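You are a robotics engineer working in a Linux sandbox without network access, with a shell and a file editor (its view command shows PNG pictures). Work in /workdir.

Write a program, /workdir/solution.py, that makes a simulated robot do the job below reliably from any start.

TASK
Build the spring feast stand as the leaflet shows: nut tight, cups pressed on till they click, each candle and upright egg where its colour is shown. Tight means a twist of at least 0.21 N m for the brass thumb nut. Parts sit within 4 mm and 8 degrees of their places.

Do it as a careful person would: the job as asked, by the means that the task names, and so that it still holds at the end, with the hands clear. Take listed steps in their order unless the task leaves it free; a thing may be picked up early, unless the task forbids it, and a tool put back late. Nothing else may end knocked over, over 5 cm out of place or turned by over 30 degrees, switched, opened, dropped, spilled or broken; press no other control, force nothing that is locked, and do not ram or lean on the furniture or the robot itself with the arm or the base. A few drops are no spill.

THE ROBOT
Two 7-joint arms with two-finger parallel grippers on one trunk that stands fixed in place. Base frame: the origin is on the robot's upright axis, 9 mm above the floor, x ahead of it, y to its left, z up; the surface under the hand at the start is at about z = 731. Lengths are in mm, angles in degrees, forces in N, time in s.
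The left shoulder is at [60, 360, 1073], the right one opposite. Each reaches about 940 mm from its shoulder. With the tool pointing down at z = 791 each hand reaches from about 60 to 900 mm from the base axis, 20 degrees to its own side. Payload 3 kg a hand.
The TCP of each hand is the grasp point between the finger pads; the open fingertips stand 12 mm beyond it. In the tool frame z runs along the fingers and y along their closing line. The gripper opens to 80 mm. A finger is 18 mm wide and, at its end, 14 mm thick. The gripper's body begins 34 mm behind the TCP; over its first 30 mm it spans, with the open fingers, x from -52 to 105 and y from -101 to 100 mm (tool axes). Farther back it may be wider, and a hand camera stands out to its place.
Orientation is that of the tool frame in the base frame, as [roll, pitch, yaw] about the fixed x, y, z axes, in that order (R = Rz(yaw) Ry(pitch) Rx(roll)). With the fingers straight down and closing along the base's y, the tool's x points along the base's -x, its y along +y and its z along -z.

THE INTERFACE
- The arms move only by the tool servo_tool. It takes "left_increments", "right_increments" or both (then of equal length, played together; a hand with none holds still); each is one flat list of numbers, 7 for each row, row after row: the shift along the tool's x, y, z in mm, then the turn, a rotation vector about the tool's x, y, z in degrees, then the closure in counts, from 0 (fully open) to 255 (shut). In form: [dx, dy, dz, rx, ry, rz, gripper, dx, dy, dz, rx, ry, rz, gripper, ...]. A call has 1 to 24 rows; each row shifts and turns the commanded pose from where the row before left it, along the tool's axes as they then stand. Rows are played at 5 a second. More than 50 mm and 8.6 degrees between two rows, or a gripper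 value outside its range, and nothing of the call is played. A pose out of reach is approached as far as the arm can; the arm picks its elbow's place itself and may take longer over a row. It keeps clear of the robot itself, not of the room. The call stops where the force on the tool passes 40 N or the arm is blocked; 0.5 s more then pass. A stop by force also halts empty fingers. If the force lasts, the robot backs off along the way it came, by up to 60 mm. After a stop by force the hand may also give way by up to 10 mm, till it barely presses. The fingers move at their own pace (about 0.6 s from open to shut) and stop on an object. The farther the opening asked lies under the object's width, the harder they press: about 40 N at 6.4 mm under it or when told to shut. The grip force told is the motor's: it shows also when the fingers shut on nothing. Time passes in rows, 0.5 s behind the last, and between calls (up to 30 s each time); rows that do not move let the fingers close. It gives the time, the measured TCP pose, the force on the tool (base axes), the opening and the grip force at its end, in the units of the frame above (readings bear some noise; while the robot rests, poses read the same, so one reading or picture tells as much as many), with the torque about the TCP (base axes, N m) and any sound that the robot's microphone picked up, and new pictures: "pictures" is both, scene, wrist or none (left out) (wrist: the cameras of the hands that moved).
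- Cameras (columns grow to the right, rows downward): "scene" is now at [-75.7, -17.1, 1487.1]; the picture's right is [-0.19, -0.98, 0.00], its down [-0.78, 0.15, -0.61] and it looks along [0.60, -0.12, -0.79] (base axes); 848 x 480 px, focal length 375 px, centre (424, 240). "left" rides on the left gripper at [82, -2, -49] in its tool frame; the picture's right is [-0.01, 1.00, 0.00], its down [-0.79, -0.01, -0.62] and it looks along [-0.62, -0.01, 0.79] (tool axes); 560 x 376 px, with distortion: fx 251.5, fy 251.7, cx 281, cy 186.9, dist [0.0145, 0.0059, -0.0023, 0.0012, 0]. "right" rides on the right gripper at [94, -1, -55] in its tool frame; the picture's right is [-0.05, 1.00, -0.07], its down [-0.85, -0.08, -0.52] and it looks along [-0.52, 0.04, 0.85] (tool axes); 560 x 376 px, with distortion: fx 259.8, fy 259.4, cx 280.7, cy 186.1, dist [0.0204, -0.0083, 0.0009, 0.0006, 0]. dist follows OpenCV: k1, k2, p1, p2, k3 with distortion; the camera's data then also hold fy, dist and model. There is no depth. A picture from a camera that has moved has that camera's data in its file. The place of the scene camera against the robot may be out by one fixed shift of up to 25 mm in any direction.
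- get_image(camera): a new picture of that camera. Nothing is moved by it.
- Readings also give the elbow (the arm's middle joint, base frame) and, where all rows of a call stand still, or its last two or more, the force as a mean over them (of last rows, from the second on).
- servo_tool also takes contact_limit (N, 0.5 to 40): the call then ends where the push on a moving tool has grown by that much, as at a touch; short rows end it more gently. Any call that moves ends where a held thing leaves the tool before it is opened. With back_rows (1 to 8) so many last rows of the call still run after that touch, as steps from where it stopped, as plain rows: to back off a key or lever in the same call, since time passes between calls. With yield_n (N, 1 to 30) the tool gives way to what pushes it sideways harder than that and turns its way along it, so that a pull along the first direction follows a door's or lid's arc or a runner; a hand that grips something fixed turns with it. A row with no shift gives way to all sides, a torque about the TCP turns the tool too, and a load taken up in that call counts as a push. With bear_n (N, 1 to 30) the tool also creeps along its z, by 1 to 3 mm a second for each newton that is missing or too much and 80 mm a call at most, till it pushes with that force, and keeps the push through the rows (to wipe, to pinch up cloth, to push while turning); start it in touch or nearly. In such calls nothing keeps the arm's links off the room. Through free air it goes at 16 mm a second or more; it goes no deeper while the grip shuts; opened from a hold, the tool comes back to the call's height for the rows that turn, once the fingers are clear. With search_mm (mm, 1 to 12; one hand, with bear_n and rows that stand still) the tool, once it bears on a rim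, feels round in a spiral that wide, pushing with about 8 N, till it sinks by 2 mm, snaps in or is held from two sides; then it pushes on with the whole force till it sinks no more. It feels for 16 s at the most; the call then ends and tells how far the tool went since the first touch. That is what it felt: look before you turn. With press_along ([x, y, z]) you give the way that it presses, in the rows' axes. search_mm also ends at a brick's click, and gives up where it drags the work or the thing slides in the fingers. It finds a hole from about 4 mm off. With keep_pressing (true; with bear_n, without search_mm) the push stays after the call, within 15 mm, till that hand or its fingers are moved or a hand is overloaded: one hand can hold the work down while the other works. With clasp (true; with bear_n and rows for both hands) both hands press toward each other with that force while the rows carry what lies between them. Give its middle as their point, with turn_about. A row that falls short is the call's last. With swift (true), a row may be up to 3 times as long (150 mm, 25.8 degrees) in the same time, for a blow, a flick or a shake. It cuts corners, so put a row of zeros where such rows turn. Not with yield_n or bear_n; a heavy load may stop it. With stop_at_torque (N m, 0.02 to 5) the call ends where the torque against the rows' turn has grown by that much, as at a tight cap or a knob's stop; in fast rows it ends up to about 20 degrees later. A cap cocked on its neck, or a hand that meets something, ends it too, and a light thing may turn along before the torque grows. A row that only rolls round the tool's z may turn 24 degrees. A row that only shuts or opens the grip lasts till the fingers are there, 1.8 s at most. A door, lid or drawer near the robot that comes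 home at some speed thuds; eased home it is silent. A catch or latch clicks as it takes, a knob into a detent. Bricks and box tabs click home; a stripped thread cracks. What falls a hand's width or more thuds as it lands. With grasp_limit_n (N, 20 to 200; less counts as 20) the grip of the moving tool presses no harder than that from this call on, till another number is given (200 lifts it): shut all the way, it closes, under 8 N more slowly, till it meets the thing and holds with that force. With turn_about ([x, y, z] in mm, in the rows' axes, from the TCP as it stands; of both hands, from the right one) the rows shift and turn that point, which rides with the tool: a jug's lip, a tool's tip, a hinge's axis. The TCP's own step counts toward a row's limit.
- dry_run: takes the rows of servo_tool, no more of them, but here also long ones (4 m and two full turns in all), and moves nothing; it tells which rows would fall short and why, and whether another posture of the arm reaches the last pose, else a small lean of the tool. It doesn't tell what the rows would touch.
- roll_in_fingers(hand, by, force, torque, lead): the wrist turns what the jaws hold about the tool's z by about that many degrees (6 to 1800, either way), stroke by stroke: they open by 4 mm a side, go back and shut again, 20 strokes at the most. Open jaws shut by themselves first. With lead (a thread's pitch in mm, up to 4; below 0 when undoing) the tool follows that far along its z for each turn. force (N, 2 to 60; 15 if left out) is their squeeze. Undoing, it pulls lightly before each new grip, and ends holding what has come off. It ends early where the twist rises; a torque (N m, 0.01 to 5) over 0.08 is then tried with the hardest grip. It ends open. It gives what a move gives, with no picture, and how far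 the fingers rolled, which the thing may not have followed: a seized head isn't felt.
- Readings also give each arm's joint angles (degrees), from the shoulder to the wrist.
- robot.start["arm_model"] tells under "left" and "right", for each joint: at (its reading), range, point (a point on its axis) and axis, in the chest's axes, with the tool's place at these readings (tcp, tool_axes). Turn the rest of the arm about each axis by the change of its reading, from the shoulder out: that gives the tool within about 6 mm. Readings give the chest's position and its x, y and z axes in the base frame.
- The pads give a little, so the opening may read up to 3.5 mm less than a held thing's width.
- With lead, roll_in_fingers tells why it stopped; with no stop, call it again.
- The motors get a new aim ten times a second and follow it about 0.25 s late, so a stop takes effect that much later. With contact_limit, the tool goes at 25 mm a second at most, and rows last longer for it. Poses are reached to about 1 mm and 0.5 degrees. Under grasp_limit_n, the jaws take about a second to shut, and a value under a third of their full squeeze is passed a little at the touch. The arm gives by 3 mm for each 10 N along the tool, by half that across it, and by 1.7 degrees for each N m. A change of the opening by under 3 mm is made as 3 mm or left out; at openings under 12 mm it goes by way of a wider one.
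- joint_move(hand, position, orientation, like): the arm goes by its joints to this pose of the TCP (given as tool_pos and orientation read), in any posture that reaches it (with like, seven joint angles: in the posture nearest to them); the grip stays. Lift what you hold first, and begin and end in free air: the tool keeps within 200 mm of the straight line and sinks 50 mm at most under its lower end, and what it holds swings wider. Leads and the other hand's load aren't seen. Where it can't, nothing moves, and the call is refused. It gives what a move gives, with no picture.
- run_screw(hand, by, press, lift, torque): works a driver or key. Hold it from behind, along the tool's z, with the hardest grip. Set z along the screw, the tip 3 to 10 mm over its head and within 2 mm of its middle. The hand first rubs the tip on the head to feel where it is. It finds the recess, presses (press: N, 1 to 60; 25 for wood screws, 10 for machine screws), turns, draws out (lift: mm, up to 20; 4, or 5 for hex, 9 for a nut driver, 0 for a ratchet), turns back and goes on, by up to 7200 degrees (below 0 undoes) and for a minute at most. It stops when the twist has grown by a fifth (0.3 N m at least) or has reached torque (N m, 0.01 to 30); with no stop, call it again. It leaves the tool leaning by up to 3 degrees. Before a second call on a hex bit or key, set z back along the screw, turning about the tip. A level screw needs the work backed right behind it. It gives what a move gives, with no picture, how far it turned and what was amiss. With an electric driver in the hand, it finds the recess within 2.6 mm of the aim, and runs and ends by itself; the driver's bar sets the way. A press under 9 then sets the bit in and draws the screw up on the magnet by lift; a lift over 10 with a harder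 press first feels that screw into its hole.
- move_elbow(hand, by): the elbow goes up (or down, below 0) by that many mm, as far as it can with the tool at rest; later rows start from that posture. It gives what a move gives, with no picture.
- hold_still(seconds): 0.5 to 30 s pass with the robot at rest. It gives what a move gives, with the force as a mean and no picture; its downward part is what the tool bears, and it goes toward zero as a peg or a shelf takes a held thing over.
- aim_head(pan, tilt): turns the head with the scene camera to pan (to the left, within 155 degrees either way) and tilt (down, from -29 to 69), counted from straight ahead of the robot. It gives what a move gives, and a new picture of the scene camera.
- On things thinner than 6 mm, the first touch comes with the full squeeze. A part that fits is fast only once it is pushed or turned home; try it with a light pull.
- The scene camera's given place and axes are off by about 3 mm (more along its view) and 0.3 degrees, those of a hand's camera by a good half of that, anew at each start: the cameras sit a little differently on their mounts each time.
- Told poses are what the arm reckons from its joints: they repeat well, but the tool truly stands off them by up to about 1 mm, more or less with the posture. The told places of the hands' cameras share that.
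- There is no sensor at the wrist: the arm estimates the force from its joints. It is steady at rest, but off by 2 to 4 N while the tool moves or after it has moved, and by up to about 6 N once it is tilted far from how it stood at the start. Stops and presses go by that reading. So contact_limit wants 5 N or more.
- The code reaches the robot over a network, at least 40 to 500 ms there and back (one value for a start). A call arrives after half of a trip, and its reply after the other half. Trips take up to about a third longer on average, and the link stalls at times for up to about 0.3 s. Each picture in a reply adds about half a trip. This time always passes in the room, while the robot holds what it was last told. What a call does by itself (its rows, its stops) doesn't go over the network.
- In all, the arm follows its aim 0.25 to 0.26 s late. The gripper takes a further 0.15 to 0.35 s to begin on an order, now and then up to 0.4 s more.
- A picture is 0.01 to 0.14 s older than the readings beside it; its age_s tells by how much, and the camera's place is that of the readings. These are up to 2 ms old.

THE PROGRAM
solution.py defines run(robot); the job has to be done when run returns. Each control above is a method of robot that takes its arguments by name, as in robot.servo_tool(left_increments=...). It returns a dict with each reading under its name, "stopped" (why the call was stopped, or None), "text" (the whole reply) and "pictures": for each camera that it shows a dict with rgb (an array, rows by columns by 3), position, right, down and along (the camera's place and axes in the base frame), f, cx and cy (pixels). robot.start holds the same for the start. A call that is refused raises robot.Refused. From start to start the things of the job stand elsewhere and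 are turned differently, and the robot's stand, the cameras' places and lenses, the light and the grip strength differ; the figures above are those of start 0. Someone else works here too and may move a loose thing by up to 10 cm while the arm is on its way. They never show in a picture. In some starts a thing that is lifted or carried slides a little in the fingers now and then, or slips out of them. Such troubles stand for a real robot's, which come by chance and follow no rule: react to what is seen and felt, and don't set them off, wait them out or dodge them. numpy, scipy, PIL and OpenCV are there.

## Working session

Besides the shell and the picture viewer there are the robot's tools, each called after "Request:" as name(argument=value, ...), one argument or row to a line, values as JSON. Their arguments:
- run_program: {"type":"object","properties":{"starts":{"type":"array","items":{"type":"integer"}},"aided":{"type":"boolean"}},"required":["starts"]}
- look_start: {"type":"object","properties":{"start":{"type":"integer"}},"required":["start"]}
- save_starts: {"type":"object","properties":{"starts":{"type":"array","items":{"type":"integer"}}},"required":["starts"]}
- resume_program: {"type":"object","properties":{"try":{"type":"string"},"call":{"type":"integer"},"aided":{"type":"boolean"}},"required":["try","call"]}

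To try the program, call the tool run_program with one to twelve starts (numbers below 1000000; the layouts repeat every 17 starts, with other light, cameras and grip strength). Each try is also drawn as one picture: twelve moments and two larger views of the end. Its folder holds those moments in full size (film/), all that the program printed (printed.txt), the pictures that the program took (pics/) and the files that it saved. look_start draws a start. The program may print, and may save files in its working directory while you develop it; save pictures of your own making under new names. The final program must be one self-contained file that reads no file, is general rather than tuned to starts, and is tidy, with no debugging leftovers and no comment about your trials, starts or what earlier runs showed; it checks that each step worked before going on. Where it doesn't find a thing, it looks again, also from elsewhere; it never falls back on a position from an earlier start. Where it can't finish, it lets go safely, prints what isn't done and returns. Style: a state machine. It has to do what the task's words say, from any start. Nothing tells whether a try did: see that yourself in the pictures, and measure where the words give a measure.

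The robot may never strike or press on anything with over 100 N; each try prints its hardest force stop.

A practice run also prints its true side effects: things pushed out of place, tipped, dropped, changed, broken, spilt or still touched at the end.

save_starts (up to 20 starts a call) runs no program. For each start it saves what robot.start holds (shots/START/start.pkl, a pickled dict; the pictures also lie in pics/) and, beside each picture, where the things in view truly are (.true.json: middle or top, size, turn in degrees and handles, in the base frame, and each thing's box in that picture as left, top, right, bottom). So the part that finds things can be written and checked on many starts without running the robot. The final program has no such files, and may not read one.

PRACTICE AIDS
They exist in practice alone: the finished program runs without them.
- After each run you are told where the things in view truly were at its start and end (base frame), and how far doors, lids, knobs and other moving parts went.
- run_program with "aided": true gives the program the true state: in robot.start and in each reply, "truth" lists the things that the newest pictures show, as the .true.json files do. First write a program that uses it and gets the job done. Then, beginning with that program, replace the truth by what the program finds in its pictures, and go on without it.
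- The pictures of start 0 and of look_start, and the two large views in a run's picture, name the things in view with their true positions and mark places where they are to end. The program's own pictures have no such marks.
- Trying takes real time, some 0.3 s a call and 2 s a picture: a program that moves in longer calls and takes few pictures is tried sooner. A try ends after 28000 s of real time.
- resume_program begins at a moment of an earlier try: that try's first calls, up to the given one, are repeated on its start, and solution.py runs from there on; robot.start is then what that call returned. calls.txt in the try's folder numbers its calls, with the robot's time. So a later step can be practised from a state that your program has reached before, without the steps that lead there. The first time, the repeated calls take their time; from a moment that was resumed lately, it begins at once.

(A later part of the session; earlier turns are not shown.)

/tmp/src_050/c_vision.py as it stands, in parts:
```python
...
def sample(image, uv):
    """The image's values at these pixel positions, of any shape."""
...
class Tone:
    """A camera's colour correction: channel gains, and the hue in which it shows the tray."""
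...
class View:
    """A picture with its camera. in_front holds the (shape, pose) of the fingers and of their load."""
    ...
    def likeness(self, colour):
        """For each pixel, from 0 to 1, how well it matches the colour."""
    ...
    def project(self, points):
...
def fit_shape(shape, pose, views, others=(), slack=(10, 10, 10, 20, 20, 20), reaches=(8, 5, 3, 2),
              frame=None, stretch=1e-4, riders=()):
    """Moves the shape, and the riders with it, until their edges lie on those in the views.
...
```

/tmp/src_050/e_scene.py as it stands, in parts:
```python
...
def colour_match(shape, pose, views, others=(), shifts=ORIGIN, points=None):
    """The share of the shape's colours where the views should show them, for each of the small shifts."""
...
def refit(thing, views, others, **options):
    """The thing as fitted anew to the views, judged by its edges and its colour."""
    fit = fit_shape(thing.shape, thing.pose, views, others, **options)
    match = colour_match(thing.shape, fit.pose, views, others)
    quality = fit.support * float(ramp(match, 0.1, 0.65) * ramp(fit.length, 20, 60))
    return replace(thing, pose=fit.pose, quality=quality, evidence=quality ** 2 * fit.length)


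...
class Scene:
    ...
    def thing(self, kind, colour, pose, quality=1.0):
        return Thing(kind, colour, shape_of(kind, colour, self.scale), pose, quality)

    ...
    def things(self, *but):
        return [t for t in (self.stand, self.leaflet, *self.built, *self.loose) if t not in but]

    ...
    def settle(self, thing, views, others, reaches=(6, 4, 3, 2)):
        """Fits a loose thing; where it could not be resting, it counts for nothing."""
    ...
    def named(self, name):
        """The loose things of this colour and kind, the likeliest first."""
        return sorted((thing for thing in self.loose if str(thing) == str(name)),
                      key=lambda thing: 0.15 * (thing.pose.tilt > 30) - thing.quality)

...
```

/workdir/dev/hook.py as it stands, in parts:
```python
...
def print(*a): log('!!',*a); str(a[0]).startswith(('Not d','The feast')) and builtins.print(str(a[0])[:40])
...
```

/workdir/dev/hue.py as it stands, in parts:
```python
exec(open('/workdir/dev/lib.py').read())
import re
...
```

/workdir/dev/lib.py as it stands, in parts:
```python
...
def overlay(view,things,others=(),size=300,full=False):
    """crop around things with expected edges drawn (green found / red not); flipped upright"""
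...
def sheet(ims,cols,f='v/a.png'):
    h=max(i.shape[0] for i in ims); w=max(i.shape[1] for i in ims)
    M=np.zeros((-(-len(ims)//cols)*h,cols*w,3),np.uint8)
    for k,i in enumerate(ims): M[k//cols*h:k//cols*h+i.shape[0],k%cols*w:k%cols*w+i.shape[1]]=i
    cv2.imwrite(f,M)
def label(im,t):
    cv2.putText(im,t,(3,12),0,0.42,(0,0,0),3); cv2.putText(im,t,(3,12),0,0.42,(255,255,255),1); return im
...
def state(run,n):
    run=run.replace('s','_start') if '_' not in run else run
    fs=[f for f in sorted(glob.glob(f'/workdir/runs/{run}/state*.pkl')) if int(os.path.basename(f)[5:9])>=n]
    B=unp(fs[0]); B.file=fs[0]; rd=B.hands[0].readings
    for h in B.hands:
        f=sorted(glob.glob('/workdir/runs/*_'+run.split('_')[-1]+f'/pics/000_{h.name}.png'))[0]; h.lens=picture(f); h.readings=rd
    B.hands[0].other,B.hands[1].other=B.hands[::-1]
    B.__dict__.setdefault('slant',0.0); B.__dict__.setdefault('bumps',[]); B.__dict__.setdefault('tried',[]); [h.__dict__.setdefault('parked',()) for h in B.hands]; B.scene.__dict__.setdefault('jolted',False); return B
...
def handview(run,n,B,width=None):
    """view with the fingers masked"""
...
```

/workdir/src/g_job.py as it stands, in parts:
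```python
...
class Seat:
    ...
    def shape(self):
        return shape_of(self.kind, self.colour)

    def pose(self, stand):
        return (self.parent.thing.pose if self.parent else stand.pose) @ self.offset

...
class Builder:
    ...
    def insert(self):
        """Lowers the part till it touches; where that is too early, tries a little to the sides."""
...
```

```bash
cd /workdir; cat src/g_job.py | sed -n 420,800p; cat dev/lib.py
```

```text
        hand.grip(self.option.width + self.option.spare)
        self.travel(self.option.rows)
        view, others, core = hand.look(), self.scene.things(thing), thing.pose(thing.shape.core)
        if view.sees(core, others).mean() > 0.3 and not (thing.kind == "nut" and view.glare(core) > MOST_GLARE):
            now = refit(thing, [view], others, slack=(3, 3, 0.1, 1, 1, 3))
            shift = flat(now.centre - thing.centre) * (now.quality > 0.2)
            if norm(shift) > 4 or now.quality <= 0.2 and thing in self.scene.loose:
                raise Trouble("the part is not where it was")
            shift *= ramp(now.quality, 0.3, 0.5) * (0.4 + 0.6 * ramp(norm(shift), 1.5, 3))  # a small one is noise
            thing.pose, self.option.tool = thing.pose.shifted(shift), self.option.tool.shifted(shift)

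    def push(self):
        self.reach()
        hand, tool, stroke = self.hand, self.option.tool, self.option.stroke
        self.close_in(tool)
        left = self.creep(tool.shifted(stroke), TOUCH)
        self.thing.pose, self.tried = self.thing.pose.shifted(stroke - left * unit(stroke)), []
        behind = hand.aim.shifted(-4 * unit(stroke))
        hand.move(behind, behind @ Pose(-50 * Z), pace=0.15)
        return State.CHOOSE

    def pick(self):
        self.reach()
        self.take(self.thing, self.option.tool, self.option.width)
        if self.thing is self.seat.thing:
            self.unseat()
        self.scene.loose.remove(self.thing)
        if self.on_rod(self.thing):
            high = self.thing.pose.p[2] > self.seat.pose(self.scene.stand).p[2] + 5
            if not high or self.creep(self.hand.aim.shifted(8 * Z), TOUCH) > 1:  # it has taken the thread already
                return State.TIGHTEN
        on_peg = self.thing.kind == "cup" and norm(self.thing.pose.p - self.seat.pose(self.scene.stand).p) < 10
        if on_peg and self.creep(self.hand.aim.shifted(20 * Z), TOUCH) > 2:  # it has snapped on already
            self.hand.move(self.option.tool, pace=0.1)
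            return State.RELEASE
        self.hand.move(self.hand.aim.shifted(50 * Z), pace=0.15)
        return self.errand

    def unseat(self):
        self.scene.built.remove(self.seat.thing)
        self.scene.loose.append(self.seat.thing)
        self.seat.thing, self.seat.passed, self.scene.jolted = None, False, True

    def hand_over(self):
        """Passes a part that lay on its side to the other hand, which takes it from its top."""
        giver, taker, thing = self.hand, self.hand.other, self.hand.load
        self.use(giver)
        giving, taking = self.planner(taker), self.planner(giver, hand=taker)
        first = Grasp(0.0, giver.hold.inverse, giver.held_width)
        grasp = giving.second_grasp(first, taking.seating_grasps(thing, self.places()))
        self.travel(grasp and giving.meeting(taking, grasp))
        self.measure_hold()
        self.hand, views = taker, []
        taker.grip(grasp.width + NARROW_SPARE)
        before = thing.pose @ grasp.tool @ Pose(-(grasp.hover + 30) * Z)
        self.travel(self.planner().route(before, [thing.pose @ grasp.tool]))
        for aside in (45, -45, 0):
            rows = self.planner().line(before @ Pose(aside * Y))
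            if rows:
                self.travel(rows)
                views.append(taker.look())
        seen = refit(thing, views, [(fingers_shape(round(giver.width)), giver.pose)], slack=(2, 2, 2, 4, 4, 4))
        if seen.quality < 0.25:
            raise Trouble("the part is not in the hand as expected")
        thing.pose, giver.hold, tool = seen.pose, giver.pose.inverse @ seen.pose, seen.pose @ grasp.tool
        self.travel(self.planner().line(tool @ Pose(-(grasp.hover + 10) * Z)))
        self.take(thing, tool, grasp.width)
        self.errand = State.ALIGN
        self.let_go(giver, 100)
        self.gripped = taker.look(at_load=True)
        return State.ALIGN

    def plan_put(self, places, hover):
        grasp = Grasp(0.0, self.hand.hold.inverse, self.hand.held_width, hover)
        self.option = self.planner().best_option(places, grasp, (NARROW_SPARE,))
        if not self.option:
            raise Trouble("there is no room to put the part down")

    def set_aside(self):
        hand, thing = self.hand, self.hand.load
        self.use(hand)
        self.measure_hold()
        self.plan_put(self.planner().free_places(thing, range(len(RESTS[thing.kind]))), 30)
        self.travel(self.option.rows)
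        self.rest_force = hand.force
        self.creep(self.option.tool.shifted(-10 * Z), TOUCH)
        self.ease_off()
        self.let_go(hand)
        self.scene.loose.append(thing)
        return State.CHOOSE

    def align(self):
        """Brings the part over its seat, and measures both."""
        scene, hand = self.scene, self.hand
        self.use(hand)
        hover = LEAD_IN[self.seat.kind] + HOVER
        self.plan_put(self.places(), hover)
        seat = self.seat = self.option.place.seat
        relative = seat.pose(scene.stand).inverse @ self.option.place.pose
        mouth = seat.pose(scene.stand)(circle(8, LEAD_IN[seat.kind] if seat.kind != "arm" else 2, 6))
        views = self.observe(mouth, [scene.stand, seat.parent and seat.parent.thing], R=self.option.tool.R)
        slid = self.measure_hold()
        self.track_stand(views)
        if self.misses:
            scene.review(views)
        target = self.refine_seat(seat, views)
        tool = target @ relative @ hand.hold.inverse
        rows = self.planner().route(tool.shifted(hover * target.R[:, 2]), [tool])
        self.option = replace(self.option, tool=tool, rows=rows)
        if slid or not rows:
            self.plan_put(self.places_at(seat, target), hover)
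        return State.INSERT

    def measure_hold(self):
        """Follows the part if it has slid or swung between the pads since they shut. Tells whether it has.

        Both pictures are fitted alike, so that only the change counts, not the errors of a single view.
        """
        if self.hand.load.kind == "egg":  # too round to be judged in one view, and its ring centres it
            return False
        hand, view, down = self.hand, self.hand.look(at_load=True), -self.hand.pose.R[2]
        pads = Pose(PAD_MIDDLE * Z, turn(Y, math.degrees(math.atan2(down[0], down[2]))))

        def fit(view, hold, freedom, reaches=(12, 6, 3, 2)):
            tool = view.pose @ hand.mount.inverse
            seen = refit(replace(hand.load, pose=tool @ hold), [view], (),
                         slack=freedom * vec(0.1, 0.1, 1, 0.1, 3, 0.1), frame=tool @ pads, reaches=reaches)
            return replace(seen, pose=tool.inverse @ seen.pose)

        before = fit(self.gripped, hand.hold, 1)
        unmoved = fit(view, before.pose, 0.003, (2,))
        if unmoved.quality > 0.8 * before.quality or before.quality < 0.2:
            return False
        starts = [pads @ Pose(sunk * Z, turn(Y, swung)) @ pads.inverse @ before.pose
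                  for sunk in (0, 5, 10) for swung in (0, 9, -9)]
        now = max((fit(view, start, 1) for start in starts), key=lambda seen: seen.quality)
        moved = norm(now.pose(now.shape.core) - before.pose(now.shape.core), axis=1).max()
        if moved < 2 or now.quality < max(unmoved.quality / 0.75, 0.6 * before.quality):
            return False
        hand.hold, self.gripped = now.pose @ before.pose.inverse @ hand.hold, view
        return True

    def refine_seat(self, seat, views):
        """The seat's pose, from the very part that forms it."""
        scene, stand = self.scene, self.scene.stand
        pose = seat.pose(stand)
        if seat.kind in ("egg", "pot"):
            return pose
        if seat.kind == "cup":
            former, slack = seat.parent.thing, (0.2, 0.1, 0.1, 0.2, 1, 3)
        elif seat.kind == "candle":
            former, slack = seat.parent.thing, (4, 4, 1, 0.5, 0.5, 0.01)
        elif seat.kind == "arm":
            former, slack = next(t for t in scene.built if t.kind == "hub"), (1, 1, 0.05, 0.01, 0.01, 3)
        else:
            former, slack = scene.thing("post", None, stand.pose), (1, 1, 0.05, 0.001, 0.001, 0.1)
        others = scene.things(former, stand if former.kind == "post" else None)
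        reaches = (12, 6, 3, 2) if seat.parent else (4, 3, 2)
        fresh = refit(former, views, others, slack=slack, frame=former.pose, reaches=reaches)
        if fresh.quality > 0.2:
            pose = fresh.pose @ former.pose.inverse @ pose
            former.pose = fresh.pose
        if seat.kind == "candle":  # let go nearer to upright than its cup, it settles on its foot, not on the wall
            astray = flat(pose(seat.shape.centre) - seat.ideal(stand).p)  # the arms sag in the hub
            pose = pose.turned(turn(swing(pose.R[:, 2], Z), 0.6), pose(10 * Z))
            pose = pose.shifted(-min(norm(astray), CUP_PLAY) * unit(astray))
        return pose

    def insert(self):
        """Lowers the part till it touches; where that is too early, tries a little to the sides."""
        hand, kind, tool = self.hand, self.seat.kind, self.option.tool
        seat = self.seat.pose(self.scene.stand)
        axis = unit(seat(LEAD_IN[kind] * Z) - (tool @ hand.hold).p) if kind == "candle" else seat.R[:, 2]
        self.seat.suspect = True
        self.travel(self.option.rows)
        height, hand.heard = LEAD_IN[kind] + 5, ""
        for dx, dy in PECKS:
            aim = tool.shifted(turn(Z, spin_of(tool.R)) @ vec(dx, dy, 0))
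            hand.move(aim.shifted(height * axis), pace=0.1, contact_limit=GUARD)
            self.rest_force = hand.force
            if self.creep(aim.shifted(-OVERTRAVEL * axis), TOUCH) < 1:
                raise Trouble("the part met no seat")
            short = (hand.pose.p - tool.p) @ axis
            if short < SHORT[kind]:
                return {"nut": State.TIGHTEN, "cup": State.PRESS}.get(kind, State.RELEASE)
            height = short + 5
            hand.move(hand.aim.shifted(5 * axis), pace=0.1)
        raise Trouble("the part does not go into its seat")

    def tighten(self):
        """Screws the nut down till it gets no lower and the hardest grip slides round it; then tries its twist."""
        hand, nut, height = self.hand, self.hand.load, self.scene.scale * NUT_HEIGHT
        seated = self.seat.pose(self.scene.stand)(height * Z)
        top = vec(*seated[:2], nut.pose.p[2] + height)
        felt, stalls = {}, 0  # the height of its top after so many strokes
        self.scene.loose.append(nut)
        hand.load = None
        for strokes in range(1, MOST_STROKES):
            hand.twist(max(hand.roll_left(1), 20), bear_n=NUT_PRESS if strokes > 1 else TOUCH)
            self.ease_off()
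            if hand.width < hand.held_width - 3:
                raise Trouble("the nut has left the fingers")
            hand.grip(hand.held_width + NARROW_SPARE)
            top[2] -= NUT_PITCH / 2
            stalled = False
            if strokes % 3 == 0 or top[2] < seated[2] + 1.5:
                top[2] = felt[strokes] = self.feel_nut(top)
                since = max((k for k in felt if k <= strokes - 2), default=0)
                stalled = since and felt[since] - top[2] < (strokes - since) * NUT_PITCH / 4
            nut.pose = Pose(top - height * Z)
            if stalled and top[2] > seated[2] + 2.5:
                break
            self.regrip_nut(top)
            stalls = stalls + 1 if stalled else 0
            if stalled:  # unpressed, the light stand may give before the twist shows; then a second stall has to tell
                if hand.meets_twist(NUT_TWIST, NUT_PITCH) or stalls > 1:
                    self.scene.loose.remove(nut)
                    return State.RELEASE
                self.regrip_nut(top)
        raise Trouble("the nut does not go down")

    def regrip_nut(self, top):
        """Rolls the open fingers back, and shuts them on the nut that has its top here."""
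        hand = self.hand
        hand.move(Pose([*top[:2], max(hand.aim.p[2], top[2] + 2)], hand.aim.R))
        hand.twist(-hand.roll_left(-1), 14)
        hand.move(Pose(top + 2 * Z, turn(Z, spin_of(hand.pose.R)) @ DOWN), pace=0.15)
        hand.grip(0, grasp_limit_n=SQUEEZE["nut"])
        if abs(hand.width - hand.held_width) > 3:
            raise Trouble("the fingers missed the nut")

    def feel_nut(self, top):
        """The height of the nut's top, felt with the fingertips on both sides of the rod."""
        hand = self.hand
        hand.move(Pose(top + (FINGERTIP + 3) * Z, turn(Z, spin_of(hand.pose.R)) @ DOWN), pace=0.15)
        hand.grip(NUT_RADIUS)
        hand.play(between(hand.aim, hand.aim.shifted(-9 * Z), 0.6, 2.0), contact_limit=TOUCH)
        hand.rest(8, bear_n=TOUCH)
        height = hand.pose.p[2] - FINGERTIP
        self.ease_off()
        hand.move(hand.aim.shifted(3 * Z))
        hand.grip(hand.held_width + NARROW_SPARE)
        return height

    def press(self):
        """Presses the cup along its peg till it snaps. The arm gives under the press, and the hand leans with it."""
        hand, arm = self.hand, self.seat.parent.ideal(self.scene.stand)
        touch, pivot = hand.pose, arm(vec(-6, 0, -9))
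        lever = norm(flat(hand.load.pose.p - pivot))

        def bear(force, sag):
            leant = touch.turned(turn(arm.R[:, 1], sag), pivot)
            leant = leant.shifted((hand.aim.p[2] - leant.p[2]) * Z)
            rows = between(hand.aim, leant, 1.5, 1.5)
            hand.play(rows + [leant] * max(7 - len(rows), 3), bear_n=min(force, MOST_BEARING), keep_pressing=True)
            if force > MOST_BEARING:
                hand.play([hand.aim @ Pose(GIVE * (force - MOST_BEARING) * Z)] * 4)

        sags = {}
        for force, rock in CUP_PRESSES:
            sag = max(math.degrees((touch.p[2] - hand.pose.p[2] - 1.5) / lever), 0)
            bear(force, sags.setdefault(force, sag) if force < MOST_BEARING else sag + rock)
            if "snap" in hand.heard:
                break
        if sags.get(20, 0) > 2:
            bear(10, sags[20])
        bear(4, 0)
        if "snap" not in hand.heard:
            raise Trouble("the cup did not snap on")
        askew = heading(arm.local(hand.load.pose.p))  # the arm has play in the hub
        hand.move(hand.aim.turned(turn(Z, -askew), arm.p), pace=0.1)
        return State.RELEASE

    def release(self):
        self.ease_off()
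        self.let_go(self.hand)
        self.seat.thing = self.thing
        self.scene.built.append(self.thing)
        return State.VERIFY

    def sight(self, seat, views):
        """The seat's part as the views show it, and whether that is in its place."""
        thing, place, joint = seat.thing, seat.pose(self.scene.stand), ORIGIN
        freedom = {"slack": (0.3, 0.3, 0.02, 3, 3, 3) if len(views) == 1 else (2, 2, 2, 10, 10, 10)}
        starts = [thing.pose, min(same_poses(seat.kind, place), key=lambda pose: norm(pose.R - thing.pose.R))]
        if seat.kind == "egg":  # it can rest in its ring at any slant, and a misjudged size would pass for one
            joint, freedom["stretch"] = EGG_PIVOT * Z, 0.03
            starts += [place.turned(turn(turn(Z, yaw)[:, 0], slant), place(joint))
                       for slant in (25, 55, 85) for yaw in range(0, 360, 45)]
        others = self.scene.things(thing)
        seen = max((refit(replace(thing, pose=pose), views, others, frame=Pose(pose(joint)), **freedom)
                    for pose in starts), key=lambda fit: fit.quality)
        off = norm((seen.pose(joint) - place(joint)) * (1, 1, 0.65))  # heights are known less well
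        lean = max(angle(seen.pose.R[:, 2], place.R[:, 2]), seen.pose.tilt)
        lean *= 1.2 if len(views) == 1 else 1  # a single view shows only a part of it
        most_lean = MOST_LEANS[2 if seat.passed else seat.resets > 3 or seat.kind not in FREE_STANDING]
        return seen, seat.kind == "cup" or off < MOST_OFF and lean < most_lean

    def verify(self):
        """Looks whether the part sits in its place. If it doesn't, it is taken up again."""
        scene, seat = self.scene, self.seat
        self.thing = thing = seat.thing
        sideways = SIDE_VIEWS if seat.kind == "egg" else {}
        seen, in_place = thing, False
        if seat.passed:
            self.use(self.hand_for(thing.centre))
        elif not sideways:
            views = [self.hand.look()]
            scene.track_stand(views)
            seen, in_place = self.sight(seat, views)
        if not (in_place and seen.quality > 0.45):
            views = self.observe(thing.pose(thing.shape.core[:12]), [thing], **sideways)
            self.track_stand(views)
            seen, in_place = self.sight(seat, views)
        clear = seen.quality > GOOD_ENOUGH
        if in_place or clear:
            thing.pose = seen.pose
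        felt_home = seat.kind not in FREE_STANDING and seen.quality > 0.15
        if seat.kind in ("nut", "cup") or (in_place if clear else felt_home):
            seat.done, seat.passed, self.troubles, self.bumps = True, True, 0, []
            return State.CHOOSE
        if not clear:
            self.unseat()
            raise Trouble("the part has left its seat")
        print(f"The {thing} sits askew, and is set anew.")
        seat.passed, seat.resets = False, seat.resets + 1
        return State.PLAN if seat.rounds + seat.resets <= MOST_ROUNDS else State.FINISH

    def inspect(self):
        """Looks the whole stand over, in case a later step has upset an earlier one. The eggs need a closer look."""
        scene = self.scene
        if self.inspected:
            return State.FINISH
        views = self.observe(scene.stand.pose(circle(90, 100, 8)), scene.things(scene.leaflet), count=4, distance=300)
        self.track_stand(views)
        self.inspected = True
        for seat in self.seats:
            if seat.kind in FREE_STANDING:
                seen, in_place = (None, False) if seat.kind == "egg" else self.sight(seat, views)
                seat.done = in_place and seen.quality > GOOD_ENOUGH
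        return State.CHOOSE

    def recover(self):
        """Backs the hand off, and goes on from what is still held."""
        hand = self.hand
        if not self.scene:
            return State.SURVEY
        planner = self.planner()
        cramped = planner.gaps(hand.pose, planner.boxes, 25).min() < 25
        if not hand.load:
            hand.grip(max(hand.opening, hand.width + NARROW_SPARE * (hand.opening == 0 and hand.width > 1)))
        if cramped or hand.pose.p[2] < self.scene.z + CARRY_HEIGHT:
            self.creep(hand.aim.shifted(35 * Z) if hand.load else hand.aim @ Pose(-45 * Z), 2 * GUARD)
        if self.troubles % 3 == 0 or min(hand.roll_left(1), hand.roll_left(-1)) < -12:
            self.park(hand)
        self.hand = hand.other if hand.other.load else hand
        if self.troubles % 4 == 0:  # what is known of the stand and its surroundings may be wrong
            views = self.overlook()
            self.track_stand(views)
            self.scene.review(views)
        if self.hand.load:
            self.misses += 1
            return self.errand if self.misses < 2 else State.SET_ASIDE
        return State.CHOOSE if self.seats else State.READ_LEAFLET

    def finish(self):
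        for hand in (hand for hand in self.hands if hand.load):
            try:
                self.hand = hand
                self.set_aside()
            except Trouble:
                self.hand = hand
                self.creep(Pose([*hand.aim.p[:2], self.scene.z], hand.aim.R), TOUCH)
                self.let_go(hand)
        for hand in (self.hand, self.hand.other) if self.scene else ():
            self.park(hand)
        return State.END


def run(robot):
    Builder(robot).run()
"""exec all of src/ into this namespace + offline helpers"""
import glob, json, pickle, sys, time, os
for _f in sorted(glob.glob('/workdir/src/*.py')): exec(compile(open(_f).read(),_f,'exec'))
np.set_printoptions(precision=2,suppress=True,linewidth=200)
def picture(f):
    d=json.load(open(f[:-4]+'.json')); d['rgb']=cv2.imread(f)[...,::-1].copy(); return d
def loadview(f,gain=Tone()):
    d=picture(f); return View(d,camera_pose(d),gain)
def overlay(view,things,others=(),size=300,full=False):
    """crop around things with expected edges drawn (green found / red not); flipped upright"""
    uv=np.vstack([view.project(p(s.vertices)) for s,p in things]).clip(0,view.size)
    c=(uv.min(0)+uv.max(0))/2; h=max((uv.max(0)-uv.min(0)).max()*0.65,15)
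    W=H=size
    if full: c=view.size/2; h=c[0]; H=int(size*view.size[1]/view.size[0])
    k=size/(2*h); M=np.array([[-k,0,W/2+k*c[0]],[0,-k,H/2+k*c[1]]])
    im=cv2.warpAffine(np.clip(view.raw*np.float32(view.tone.gain),0,255).astype(np.uint8)[...,::-1],M,(W,H),flags=cv2.INTER_CUBIC)
    for s,p in things:
        P,n,col=expected_edges(view,s,p,[o for o in others if tuple(o)[1] is not p])
        if not len(P): continue
        u=view.project(P); off,cl=find_edges(view,u,n,col,2)
        for q,o,c_ in zip(u@M[:,:2].T+M[:,2],off,cl):
            x,y=int(round(q[0])),int(round(q[1]))
            if 0<=x<W and 0<=y<H: im[y:y+1+(k>3),x:x+1+(k>3)]=(0,255,0) if abs(o)<1 and c_>0.3 else (255,0,255)
    return im
def sheet(ims,cols,f='v/a.png'):
    h=max(i.shape[0] for i in ims); w=max(i.shape[1] for i in ims)
    M=np.zeros((-(-len(ims)//cols)*h,cols*w,3),np.uint8)
    for k,i in enumerate(ims): M[k//cols*h:k//cols*h+i.shape[0],k%cols*w:k%cols*w+i.shape[1]]=i
    cv2.imwrite(f,M)
def label(im,t):
    cv2.putText(im,t,(3,12),0,0.42,(0,0,0),3); cv2.putText(im,t,(3,12),0,0.42,(255,255,255),1); return im
def survey(n):
    """hands, [(hand,view)], truth for a stored survey"""
    f=sorted(glob.glob(f'/workdir/runs/*_start{n}/survey.pkl'))
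    if f: st,pics,truth=pickle.load(open(f[-1],'rb'))
    else:
        st=pickle.load(open(f'/workdir/shots/{n}/start.pkl','rb')); truth=pickle.load(open(f'/workdir/runs/004_start{n}/truth.pkl','rb'))
        pics=[(h,picture(g)) for h in('left','right') for g in sorted(glob.glob(f'/workdir/runs/004_start{n}/pics/*{h}.png'))[1:]]
    H={h:Hand(h,None,st) for h in('left','right')}
    for h in H.values(): h.calibrate([p for k,p in pics if k==h.name]); h.tone=measure_tone([h.view(p) for k,p in pics if k==h.name])
    return H,[H[k].view(p) for k,p in pics],truth
class _Un(pickle.Unpickler):
    def persistent_load(s,n): return globals()[n]
def unp(f): return _Un(open(f,'rb')).load()
def revive(v,run):
    v.raw=cv2.imread(picfile(run,v.n))[...,::-1].copy(); return v
def picfile(run,n):
    import re
    ns=[int(x) for x in re.findall(r'#(\d+) pic',open(f'/workdir/runs/{run}/log.txt').read())]
    fs=sorted((f for f in glob.glob(f'/workdir/runs/{run}/pics/*.png') if '/000_' not in f),key=lambda f:int(os.path.basename(f).split('_')[0]))
    return fs[ns.index(n)-len(ns)]
def fits(run):
    F=unp(f'/workdir/runs/{run}/fits.pkl')
    for f in F:
        for v in f[2]:
            if v.n: revive(v,run)
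    return F
def runview(run,n,B):
    f=picfile(run,n); p=picture(f); h=[h for h in B.hands if h.name in f][0]
    tool=camera_pose(p)@h.told_mount.inverse; v=View(p,tool@h.mount,h.tone); v.n=n; return v
def state(run,n):
    run=run.replace('s','_start') if '_' not in run else run
    fs=[f for f in sorted(glob.glob(f'/workdir/runs/{run}/state*.pkl')) if int(os.path.basename(f)[5:9])>=n]
    B=unp(fs[0]); B.file=fs[0]; rd=B.hands[0].readings
    for h in B.hands:
        f=sorted(glob.glob('/workdir/runs/*_'+run.split('_')[-1]+f'/pics/000_{h.name}.png'))[0]; h.lens=picture(f); h.readings=rd
    B.hands[0].other,B.hands[1].other=B.hands[::-1]
    B.__dict__.setdefault('slant',0.0); B.__dict__.setdefault('bumps',[]); B.__dict__.setdefault('tried',[]); [h.__dict__.setdefault('parked',()) for h in B.hands]; B.scene.__dict__.setdefault('jolted',False); return B
def topmap(scene,c,half=250,size=500,extra=()):
    im=np.full((size,size,3),255,np.uint8); k=size/2/half
    P=np.vstack([scene.fittings]+[p(s.cloud) for s,p in scene.things()]); P=P[np.argsort(P[:,2])]
    col=cv2.applyColorMap(np.uint8(np.clip((P[:,2]-scene.z)*2,0,255))[:,None],cv2.COLORMAP_JET)[:,0]
    for Q,C in [(P,col)]+[(e,np.zeros((len(e),3),int)) for e in extra]:
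        for p,q in zip(Q,C): cv2.circle(im,(int(size/2-(p[1]-c[1])*k),int(size/2-(p[0]-c[0])*k)),1,[int(x) for x in q],-1)
    return im
def handview(run,n,B,width=None):
    """view with the fingers masked"""
    import re
    run=run.replace('s','_start') if '_' not in run else run
    f=picfile(run,n); p=picture(f); h=[h for h in B.hands if h.name in f][0]
    if width is None:
        width=[float(w) for k,w in re.findall(r'#(\d+) %s \w+ .* w ([-\d.]+)'%h.name[0],open(f'/workdir/runs/{run}/log.txt').read()) if int(k)<n][-1]
    tool=camera_pose(p)@h.told_mount.inverse; v=View(p,tool@h.mount,h.tone,[(fingers_shape(round(width)),tool)]); v.n=n; return v
```

```bash
cd /workdir; cat src/c_vision.py; grep -n -A14 "^LOCATE nut" runs/050_start78/log.txt | grep -E "LOCATE|!!|pic" | head -70
```

```text
# ---------------------------------------------------------------- vision

# Soft limits of each colour: hue and saturation, each as (out, in, in, out).
PALETTE = {
    "brass": ((24, 30, 58, 68), (0.3, 0.42, 2, 3)),
    "yellow": ((29, 35, 56, 66), (0.55, 0.7, 2, 3)),
    "red": ((-30, -18, 11, 16), (0.45, 0.6, 2, 3)),
    "green": ((68, 85, 160, 180), (0.28, 0.42, 2, 3)),
    "blue": ((190, 205, 245, 265), (0.3, 0.45, 2, 3)),
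    "copper": ((5, 11, 27, 32), (0.4, 0.52, 2, 3)),
    "walnut": ((-15, -2, 26, 33), (0.1, 0.2, 0.5, 0.62)),
    "wood": ((18, 26, 50, 60), (0.12, 0.22, 0.5, 0.62)),
    "white": ((-99, -98, 398, 399), (-2, -1, 0.18, 0.33)),
}
COPPER_HUE = 21.0
TINTS = {"brass": (170, 120, 45), "yellow": (170, 130, 15), "red": (150, 30, 25), "green": (35, 120, 45),
         "blue": (30, 60, 150), "copper": (170, 80, 50)}
GAMMA, SHADE = 1.6, 0.7


def sample(image, uv):
    """The image's values at these pixel positions, of any shape."""
    shape = uv.shape[:-1]
    uv = np.nan_to_num(uv.reshape(-1, 2)).clip(-9, 9999).astype(np.float32)
    count = len(uv)
    grid = np.pad(uv, ((0, 256 - count % 256), (0, 0))).reshape(-1, 256, 2)
    values = cv2.remap(image, grid, None, cv2.INTER_LINEAR, borderMode=cv2.BORDER_REPLICATE)
    return values.reshape((-1,) + image.shape[2:])[:count].reshape(shape + image.shape[2:])


def camera_pose(picture):
    u, _, vt = np.linalg.svd(np.column_stack([picture["right"], picture["down"], picture["along"]]))
    return Pose(picture["position"], u @ vt)


@dataclass
class Tone:
    """A camera's colour correction: channel gains, and the hue in which it shows the tray."""
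    gain: tuple = (1.0, 1.0, 1.0)
    copper_hue: float = COPPER_HUE
    leeway: tuple = ()  # colours, each with the share of its soft limits by which its range of hues is widened


class View:
    """A picture with its camera. in_front holds the (shape, pose) of the fingers and of their load."""

    def __init__(self, picture, pose, tone=Tone(), in_front=()):
        self.raw, self.pose, self.tone, self.in_front = np.asarray(picture["rgb"]), pose, tone, list(in_front)
        self.focal = vec(picture["f"], picture.get("fy", picture["f"]))
        self.middle = vec(picture["cx"], picture["cy"]) - 0.5
        self.distortion = np.asarray(picture.get("dist", np.zeros(5)), float)
        self.size = vec(*self.raw.shape[1::-1])
        self.maps = {}

    @cached_property
    def rgb(self):
        return cv2.GaussianBlur(self.raw * np.float32(self.tone.gain), (0, 0), 0.7)

    @cached_property
    def hsv(self):
        hue, saturation, value = cv2.split(cv2.cvtColor(self.rgb, cv2.COLOR_RGB2HSV))
        hue = np.interp(hue, (0, self.tone.copper_hue, 45, 300, 300.1, 360), (0, COPPER_HUE, 45, 300, -60, 0))
        return np.float32(hue), saturation, value

    @cached_property
    def darkness(self):
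        value = self.hsv[2] + 10
        return 1 - value / cv2.morphologyEx(value, cv2.MORPH_CLOSE, np.ones((11, 11)))

    @cached_property
    def covered(self):
        return self.silhouette(self.in_front)

    def likeness(self, colour):
        """For each pixel, from 0 to 1, how well it matches the colour."""
        if colour not in self.maps:
            hue, saturation, value = self.hsv
            match = ramp(value, 10, 22)
            if colour == "walnut":  # its colour gets deeper in the shade
                match, saturation = match * ramp(value, 145, 120), saturation * (1 - 0.25 * ramp(value, 70, 50))
            if colour == "brass":  # it has the hue of the boards, and has to stand out from them
                behind = cv2.morphologyEx(cv2.blur(saturation, (3, 3))[::3, ::3], cv2.MORPH_OPEN,
                                          cv2.getStructuringElement(cv2.MORPH_ELLIPSE, (11, 11)))
                behind = cv2.resize(cv2.dilate(behind, np.ones((5, 5))), saturation.shape[::-1])
                saturation = saturation - 0.5 * np.minimum(behind, 0.42)
            leeways = dict(self.tone.leeway).get(colour, 0), 0
            for channel, (a, b, c, d), leeway in zip((hue, saturation), PALETTE[colour], leeways):
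                match = match * ramp(channel + leeway * (b - a), a, b) * ramp(channel - leeway * (d - c), d, c)
            self.maps[colour] = np.float32(match)
        return self.maps[colour]

    def glare(self, points):
        """The share of the points at which a lamp's reflection washes the colour out."""
        _, saturation, value = (sample(channel, self.project(points)) for channel in self.hsv)
        return np.mean((value > 190) & (saturation < 0.55))

    def project(self, points):
        q = self.pose.local(points)
        depth = np.maximum(q[..., 2], 1.0)
        x, y = q[..., 0] / depth, q[..., 1] / depth
        k1, k2, p1, p2, k3 = self.distortion
        r2 = np.minimum(x * x + y * y, 3.0)
        radial = 1 + r2 * (k1 + r2 * (k2 + r2 * k3))
        skew = 2 * (p1 * y.clip(-2, 2) + p2 * x.clip(-2, 2))
        return np.stack([x * (radial + skew) + p2 * r2, y * (radial + skew) + p1 * r2], -1) * self.focal + self.middle

    def rays(self, uv):
        uv = np.asarray(uv, float)
        plain = cv2.undistortPoints(((uv - self.middle) / self.focal).reshape(-1, 1, 2), np.eye(3), self.distortion)
        rays = unit(np.column_stack([plain[:, 0], np.ones(len(plain))])) @ self.pose.R.T
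        return rays.reshape(uv.shape[:-1] + (3,))

    def on_level(self, uv, z):
        rays = self.rays(uv)
        return self.pose.p + rays * ((z - self.pose.p[2]) / np.minimum(rays[..., 2], -0.01))[..., None]

    def inside(self, uv, border=4):
        return np.all((uv > border) & (uv < self.size - 1 - border), axis=-1)

    def zoom(self, point):
        """Pixels to a millimetre at this point."""
        return self.focal[0] / max(norm(point - self.pose.p), 1.0)

    def sees(self, points, others=(), margin=1.0):
        """Which points are in the picture with none of the other things before them."""
        seen = self.inside(self.project(points))
        way = points - self.pose.p
        for _, depth in self.entries(unit(way), [*others, *self.in_front], margin):
            seen &= depth > norm(way, axis=1) - 2 * margin
        return seen

    def entries(self, rays, things, margin):
        """Each solid of these things near the rays, with where the rays enter it."""
        for shape, pose in things:
            eye, local = pose.local(self.pose.p), rays @ pose.R
            way = shape.centre - eye
            if len(rays) and way @ way - max((local @ way).max(), 0) ** 2 < (shape.radius + margin) ** 2:
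                for solid in shape.bulk:
                    yield solid, solid.entry(eye, local, margin)

    def silhouette(self, things, colours=None):
        """A mask of these things, or of their parts that have one of these colours."""
        mask = np.zeros(self.raw.shape[:2], np.uint8)
        for shape, pose in things:
            for solid in shape.bulk:
                if colours is None or solid.colour in colours:
                    points = pose(solid.vertices)
                    points = points[self.pose.local(points)[:, 2] > 10]
                    if len(points) > 2:
                        corners = (self.project(points).clip(-4000, 4000) * 8).astype(np.int32)
                        cv2.fillConvexPoly(mask, cv2.convexHull(corners), 1, shift=3)
        return mask

    def blobs(self, colour, skip):
        """Patches of the colour outside the mask, each as an array of its pixels."""
        mask = np.uint8((self.likeness(colour) > 0.5) & (cv2.dilate(skip, np.ones((7, 7))) == 0))
        _, labels, stats, _ = cv2.connectedComponentsWithStats(mask)
        return [np.argwhere(labels[y:y + h, x:x + w] == i)[:, ::-1] + (x, y)
                for i, (x, y, w, h, area) in enumerate(stats) if i and area >= 25]


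def measure_tone(views):
    """The correction that turns the table, which fills most of these views, a middle grey."""
    spots = np.mgrid[300:800:6.0, -450:450:6.0, 735:736].reshape(3, -1).T
    rgb = np.vstack([sample(view.rgb, view.project(spots[view.sees(spots)])) for view in views]) + 1
    grey = np.ones(3, np.float32)
    for spread in (0.35, 0.15, 0.08):
        plain = np.ptp(rgb / grey, axis=1) < spread * np.max(rgb / grey, axis=1)
        grey = np.median(rgb[plain], axis=0) if plain.any() else grey
    hue, saturation, _ = cv2.cvtColor(rgb[None] / grey, cv2.COLOR_RGB2HSV)[0].T
    return Tone(150 / grey, np.median([COPPER_HUE, *hue[(saturation > 0.55) & (hue > 8) & (hue < 34)]]))


def consensus(views, colour, points, others=()):
    """How well each point matches the colour, or a dark spot, as a mean over the views that see it."""
    seen = np.array([view.sees(points, others) for view in views])
    match = np.array([sample(view.darkness if colour == "dark" else view.likeness(colour), view.project(points))
                      for view in views])
    return (seen * match).sum(0) / np.maximum(seen.sum(0), 1)


def along_loop(view, loop, spacing):
    """Evenly spread picture points on a closed line: segment index, point and right-hand normal."""
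    uv = view.project(loop)
    steps = np.roll(uv, -1, 0) - uv
    lengths = np.minimum(norm(steps, axis=1), 2000) + 1e-9
    ends = np.cumsum(lengths)
    at = np.arange(spacing / 2, ends[-1], spacing)
    index = np.searchsorted(ends, at)
    share = 1 - (ends[index] - at) / lengths[index]
    points = loop[index] + share[:, None] * (np.roll(loop, -1, 0) - loop)[index]
    return index, points, unit(steps[index])[:, ::-1] * (-1, 1)


def edge_spacing(view, shape, pose):
    return np.clip(view.zoom(pose(shape.centre)) * shape.radius / 25, 1.5, 4.0)


def expected_edges(view, shape, pose, others):
    """The visible edge points of a posed shape, their outward picture normals and inner colours."""
    spacing, found = edge_spacing(view, shape, pose), []
    for number, solid in enumerate(shape.outline):
        vertices = pose(solid.vertices)
        hull = cv2.convexHull(view.project(vertices).astype(np.float32), clockwise=True, returnPoints=False)
        found.append((*along_loop(view, vertices[hull[:, 0]], spacing)[1:], solid.colour, number))
    for mark in shape.marks:
        index, points, normals = along_loop(view, pose(mark.points), spacing)
        front = np.sum(mark.facing[index] @ pose.R.T * unit(view.pose.p - points), axis=1) > 0.25
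        found.append((points[front], normals[front], mark.colour, -1))
    points, normals = (np.vstack([f[k] for f in found]) for k in (0, 1))
    colours, owner = (np.repeat([f[k] for f in found], [len(f[0]) for f in found]) for k in (2, 3))
    uv = view.project(points)
    keep = view.inside(uv)
    points, normals, colours, owner, uv = (a[keep] for a in (points, normals, colours, owner, uv))
    if not len(points):
        return points, normals, colours
    on_outline = owner >= 0
    rays, distance = view.rays(uv + 1.5 * normals * on_outline[:, None]), norm(points - view.pose.p, axis=1)
    keep = np.ones(len(points), bool)
    for number, solid in enumerate(shape.outline):
        depth = solid.entry(pose.local(view.pose.p), rays @ pose.R)
        keep &= ~(on_outline & (owner != number) & np.isfinite(depth) & (colours == solid.colour))
    for things, margin in (([(shape, pose)], -0.3), ([*others, *view.in_front], 1.2)):
        for solid, depth in view.entries(rays, things, margin):
            keep &= (depth > distance - 1.5) & ~(on_outline & np.isfinite(depth) & (colours == solid.colour))
    return points[keep], normals[keep], colours[keep]


def find_edges(view, uv, normals, colours, reach):
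    """Along each normal: how far off the likeliest real edge lies (pixels), and how clear it is."""
    offsets = np.arange(-math.ceil(reach) - 2, math.ceil(reach) + 2.1, 0.5)
    lines = uv[:, None] + offsets[:, None] * normals[:, None]
    profile = sample(view.rgb, lines)
    profile = (profile / (profile.mean((1, 2))[:, None, None] + 15)) ** GAMMA / GAMMA
    change = profile[:, 5:-3] - profile[:, 3:-5]
    fitting = np.zeros(change.shape[:2])
    for colour in set(colours):
        rows = colours == colour
        if colour in ("dark", "light"):
            fitting[rows] = 0.7 * (change[rows].sum(2) * (1 if colour == "dark" else -1) > 0)
        else:
            like = sample(view.likeness(colour), lines[rows])
            inner, outer = like[:, 1:-7], like[:, 8:]
            fitting[rows] = (0.15 + 0.85 * inner) * (1 - (0.3 if colour == "white" else 0.85) * outer)
        if colour in TINTS:  # mere shading of the thing's own colour counts for less
            tint = unit(vec(*TINTS[colour]) ** GAMMA)
            change[rows] -= SHADE * (change[rows] @ tint)[..., None] * tint
    strength = norm(change, axis=2)
    peak = (strength[:, 1:-1] >= strength[:, :-2]) & (strength[:, 1:-1] > strength[:, 2:])
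    clarity = (fitting * strength / (strength + 0.05) * ramp(strength, 0.015, 0.04))[:, 1:-1] * peak
    offsets = offsets[5:-5]
    best = np.argmax(clarity * np.exp(-(offsets / reach) ** 2), axis=1)
    rows = np.arange(len(uv))
    before, at, after = (strength[rows, best + k] for k in range(3))
    fraction = np.clip((after - before) / np.maximum(4 * at - 2 * before - 2 * after, 1e-9), -0.5, 0.5)
    return offsets[best] + fraction / 2, np.minimum(clarity[rows, best] * 2.5, 1)


@dataclass
class Fit:
    pose: Pose
    support: float  # the share of the expected edges that was found in place
    length: float  # of the expected edges, in pixels
    scale: float = 1.0


def fit_shape(shape, pose, views, others=(), slack=(10, 10, 10, 20, 20, 20), reaches=(8, 5, 3, 2),
              frame=None, stretch=1e-4, riders=()):
    """Moves the shape, and the riders with it, until their edges lie on those in the views.

    slack is the expected error of the given pose along and about the axes of frame
    (by default the base's axes at the shape's middle), stretch that of its size.
    """
    frame = frame or Pose(pose(shape.centre))
    prior = np.diag(1 / vec(*slack[:3], *np.radians(slack[3:]), stretch, 0.1) ** 2)
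    total, pivot, nominal = np.zeros(8), frame.p, shape
    riders = [(rider, pose.inverse @ place) for rider, place in riders]
    for reach in reaches:
        rows, length = [], 0.0
        bodies = [(shape, pose), *((rider, pose @ offset) for rider, offset in riders)]
        for view, body in itertools.product(views, bodies):
            points, normals, colours = expected_edges(view, *body, [*others, *(b for b in bodies if b is not body)])
            if len(points):
                length += len(points) * edge_spacing(view, *body)
                uv = view.project(points)
                slope = np.column_stack([np.sum((view.project(points + 0.1 * axis) - uv) * normals, 1) / 0.1
                                         for axis in frame.R.T])
                lever = (points - pivot) @ frame.R
                rows.append(np.column_stack([slope, np.cross(lever, slope), np.sum(lever * slope, 1), np.ones(len(uv)),
                                             *find_edges(view, uv, normals, colours, reach)]))
        if not rows:
            return Fit(pose, 0.0, 0)
        rows = np.vstack(rows)
        jacobian, offset, clarity = rows[:, :8], rows[:, 8], rows[:, 9]
        step = np.zeros(8)
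        for width in (reach, reach / 2, reach / 3, reach / 4):
            weight = clarity / (1 + ((offset - jacobian @ step) / width) ** 2) ** 2
            step = np.linalg.solve(jacobian.T * weight @ jacobian + prior, jacobian.T * weight @ offset - prior @ total)
        total[:7] += step[:7]
        pose = pose.turned(turn(frame.R @ np.degrees(step[3:6])), pivot)
        pose = pose.shifted(frame.R @ step[:3] + step[6] * (pose.p - pivot))
        pivot = pivot + frame.R @ step[:3]
        if stretch > 1e-3:
            shape = nominal.scaled(1 + total[6])
    in_place = ramp(np.abs(offset - jacobian @ step), 1.4, 0.7) * ramp(clarity, 0.1, 0.5)
    return Fit(pose, float(in_place.mean()), length, 1 + total[6])


506:LOCATE nut #321 t1163
509-   #324 pic
511-   #326 pic
512-!! locate (nut): the part is not where it was
519-   #330 pic
523:LOCATE nut #332 t1197
525-   #334 pic
527-   #336 pic
528-!! locate (nut): the part is not where it was
535-   #340 pic
537-   #342 pic
543:LOCATE nut #346 t1245
545-   #348 pic
547-   #350 pic
548-!! locate (nut): the part is not where it was
553:LOCATE nut #352 t1260
555-   #354 pic
557-   #356 pic
558-!! locate (nut): the part is not where it was
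563-   #360 pic
565-   #362 pic
567-   #364 pic
570:LOCATE nut #364 t1293
573-   #367 pic
575-   #369 pic
577-   #371 pic
584-   #375 pic
599:LOCATE nut #383 t1333
601-   #385 pic
603-   #387 pic
604-!! locate (nut): the part is not where it was
611-   #391 pic
613-   #393 pic
619:LOCATE nut #397 t1352
621-   #399 pic
623-   #401 pic
624-!! locate (nut): the part is not where it was
630-   #404 pic
632-   #406 pic
634:LOCATE nut #406 t1365
636-   #408 pic
638-   #410 pic
639-!! locate (nut): the part is not where it was
644-   #414 pic
646-   #416 pic
648-   #418 pic
651:LOCATE nut #418 t1398
653-   #420 pic
655-   #422 pic
661-   #425 pic
663-!! pick (nut): the part is not where it was
669:LOCATE nut #428 t1420
671-   #430 pic
673-   #432 pic
674-!! locate (nut): the part is not where it was
679:LOCATE nut #434 t1430
682-   #437 pic
684-   #439 pic
685-!! locate (nut): the part is not where it was
691-   #442 pic
693-   #444 pic
703:LOCATE nut #452 t1473
705-   #454 pic
707-   #456 pic
708-!! locate (nut): the part is not where it was
713-   #460 pic
715-   #462 pic
717-   #464 pic
720:LOCATE nut #464 t1512
723-   #467 pic
```

```bash
cd /workdir; cat > /tmp/n3.py <<'E'
import sys,re; sys.path.insert(0,'/workdir/dev')
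from lib import *
ims=[]
for run,n0,ns in (('050_start78',397,(399,401)),('050_start78',406,(408,410)),('050_start78',483,(485,487)),('050_start78',498,(500,502)),('050_start76',465,(468,470))):
    B=state(run,n0); S=B.scene
    V=[handview(run,n,B) for n in ns]
    t=B.thing if B.thing.kind=='nut' else S.named('nut')[0]
    print(B.file,'scale',S.scale,'z',S.z,'nut',t.centre,t.pose.tilt,t.quality, V[0].tone)
    f=refit(t,V,S.things(t),slack=(10,10,3,2,2,20),reaches=(6,4,3,2))
    ff=fit_shape(t.shape,t.pose,V,S.things(t),slack=(10,10,3,2,2,20),reaches=(6,4,3,2))
    s=S.settle(t,V,S.things(t))
    print('   refit',f.centre,round(f.quality,2),'support',round(ff.support,2),'len',ff.length,'match',[round(float(colour_match(t.shape,f.pose,[v],S.things(t))),2) for v in V],'settle',s.quality,'foot',f.pose(f.shape.vertices)[:,2].min()-S.z)
    for v in V:
        uv=v.project(f.pose(f.shape.core)); print('     hsv',[np.percentile(sample(c,uv),(20,50,80)) for c in v.hsv])
        ims.append(label(overlay(v,[f],size=180),f'{run[-2:]} {v.n}'))
        r=v.raw; g=v.tone; v2=View.__new__(View); v2.__dict__=dict(v.__dict__); v2.raw=np.repeat(np.uint8(v.likeness('brass')*255)[...,None],3,2); v2.tone=Tone()
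        ims.append(overlay(v2,[f],size=180))
sheet(ims,8)
E
python /tmp/n3.py; grep -i nut runs/050_start78/printed.txt | head -40; ls runs/050_start78 | head -20
```

```text
/workdir/runs/050_start78/state0397_choose.pkl scale 0.9982665000017867 z 732.1846232588754 nut [595.24 320.01 748.84] 163.03354463360523 0.48122241240885455 Tone(gain=array([0.84, 0.87, 1.04], dtype=float32), copper_hue=np.float64(24.674442291259766), leeway=(('brass', 0.0),))
   refit [595.24 320.01 748.84] 0.0 support 0.0 len 0 match [0.0, 0.0] settle 0.0 foot 6.230490182891003
     hsv [array([266.55, 266.55, 266.55]), array([0.01, 0.01, 0.01]), array([164.4, 164.4, 164.4])]
     hsv [array([ -1.65,  32.71, 225.31]), array([0.01, 0.01, 0.03]), array([127.22, 141.87, 146.21])]
/workdir/runs/050_start78/state0406_choose.pkl scale 0.9982665000017867 z 732.1846232588754 nut [662.37 540.65 738.37] 0.0 0.7505719098239112 Tone(gain=array([0.84, 0.87, 1.04], dtype=float32), copper_hue=np.float64(24.674442291259766), leeway=(('brass', 0.3),))
   refit [662.32 540.58 738.63] 0.0 support 0.31 len 52.5 match [0.0, 0.0] settle 0.0 foot -0.25332407762016373
     hsv [array([34.48, 34.87, 35.44]), array([0.56, 0.57, 0.58]), array([ 90.61, 108.49, 109.62])]
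     hsv [array([36.51, 36.83, 37.06]), array([0.53, 0.55, 0.55]), array([129.98, 137.38, 140.11])]
/workdir/runs/050_start78/state0483_choose.pkl scale 0.9982665000017867 z 732.1846232588754 nut [590.48 557.05 742.35] 0.0 0.8771519274488554 Tone(gain=array([0.84, 0.87, 1.04], dtype=float32), copper_hue=np.float64(24.674442291259766), leeway=(('brass', 0.3),))
   refit [588.92 560.37 741.04] 0.1 support 0.14 len 223.5 match [0.52, 0.43] settle 0.10273664685573086 foot 2.1477898769383046
     hsv [array([35.1 , 35.6 , 37.09]), array([0.55, 0.56, 0.58]), array([ 77.39, 103.34, 107.69])]
     hsv [array([35.19, 35.64, 36.18]), array([0.55, 0.57, 0.59]), array([ 83.95, 111.13, 118.37])]
/workdir/runs/050_start78/state0498_choose.pkl scale 0.9982665000017867 z 732.1846232588754 nut [587.59 565.62 737.18] 0.0 0.6650196209049716 Tone(gain=array([0.84, 0.87, 1.04], dtype=float32), copper_hue=np.float64(24.674442291259766), leeway=(('brass', 0.6),))
   refit [586.02 566.11 735.14] 0.0 support 0.21 len 126.0 match [0.0, 0.0] settle 0.0 foot -3.7438064537851687
     hsv [array([36.43, 36.81, 37.12]), array([0.54, 0.56, 0.57]), array([ 78.84, 117.04, 134.93])]
     hsv [array([35.08, 35.75, 36.4 ]), array([0.56, 0.57, 0.59]), array([ 77.91, 105.9 , 108.2 ])]
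/workdir/runs/050_start76/state0465_choose.pkl scale 0.9996677930819763 z 745.1301753488922 nut [ 529.43 -259.07  756.28] 0.0 0.8771648029299804 Tone(gain=array([1.  , 1.03, 1.22], dtype=float32), copper_hue=np.float64(13.938447952270508), leeway=(('brass', 0.0),))
   refit [ 531.61 -260.74  756.94] 0.0 support 0.3 len 9.0 match [0.0, 0.0] settle 0.0 foot 5.0995658953022485
     hsv [array([35.51, 36.2 , 36.71]), array([0.56, 0.6 , 0.68]), array([ 98.05, 116.48, 131.28])]
     hsv [array([24.05, 29.06, 31.77]), array([0.7 , 0.76, 0.83]), array([20.34, 22.3 , 77.85])]
log.txt
pics
printed.txt
solution.py
state0029_choose.pkl
state0033_plan.pkl
state0040_align.pkl
state0055_choose.pkl
state0059_plan.pkl
state0066_align.pkl
state0082_choose.pkl
state0087_plan.pkl
state0094_align.pkl
state0110_choose.pkl
state0115_plan.pkl
state0122_align.pkl
state0137_choose.pkl
state0144_plan.pkl
state0147_recover.pkl
state0149_choose.pkl
```

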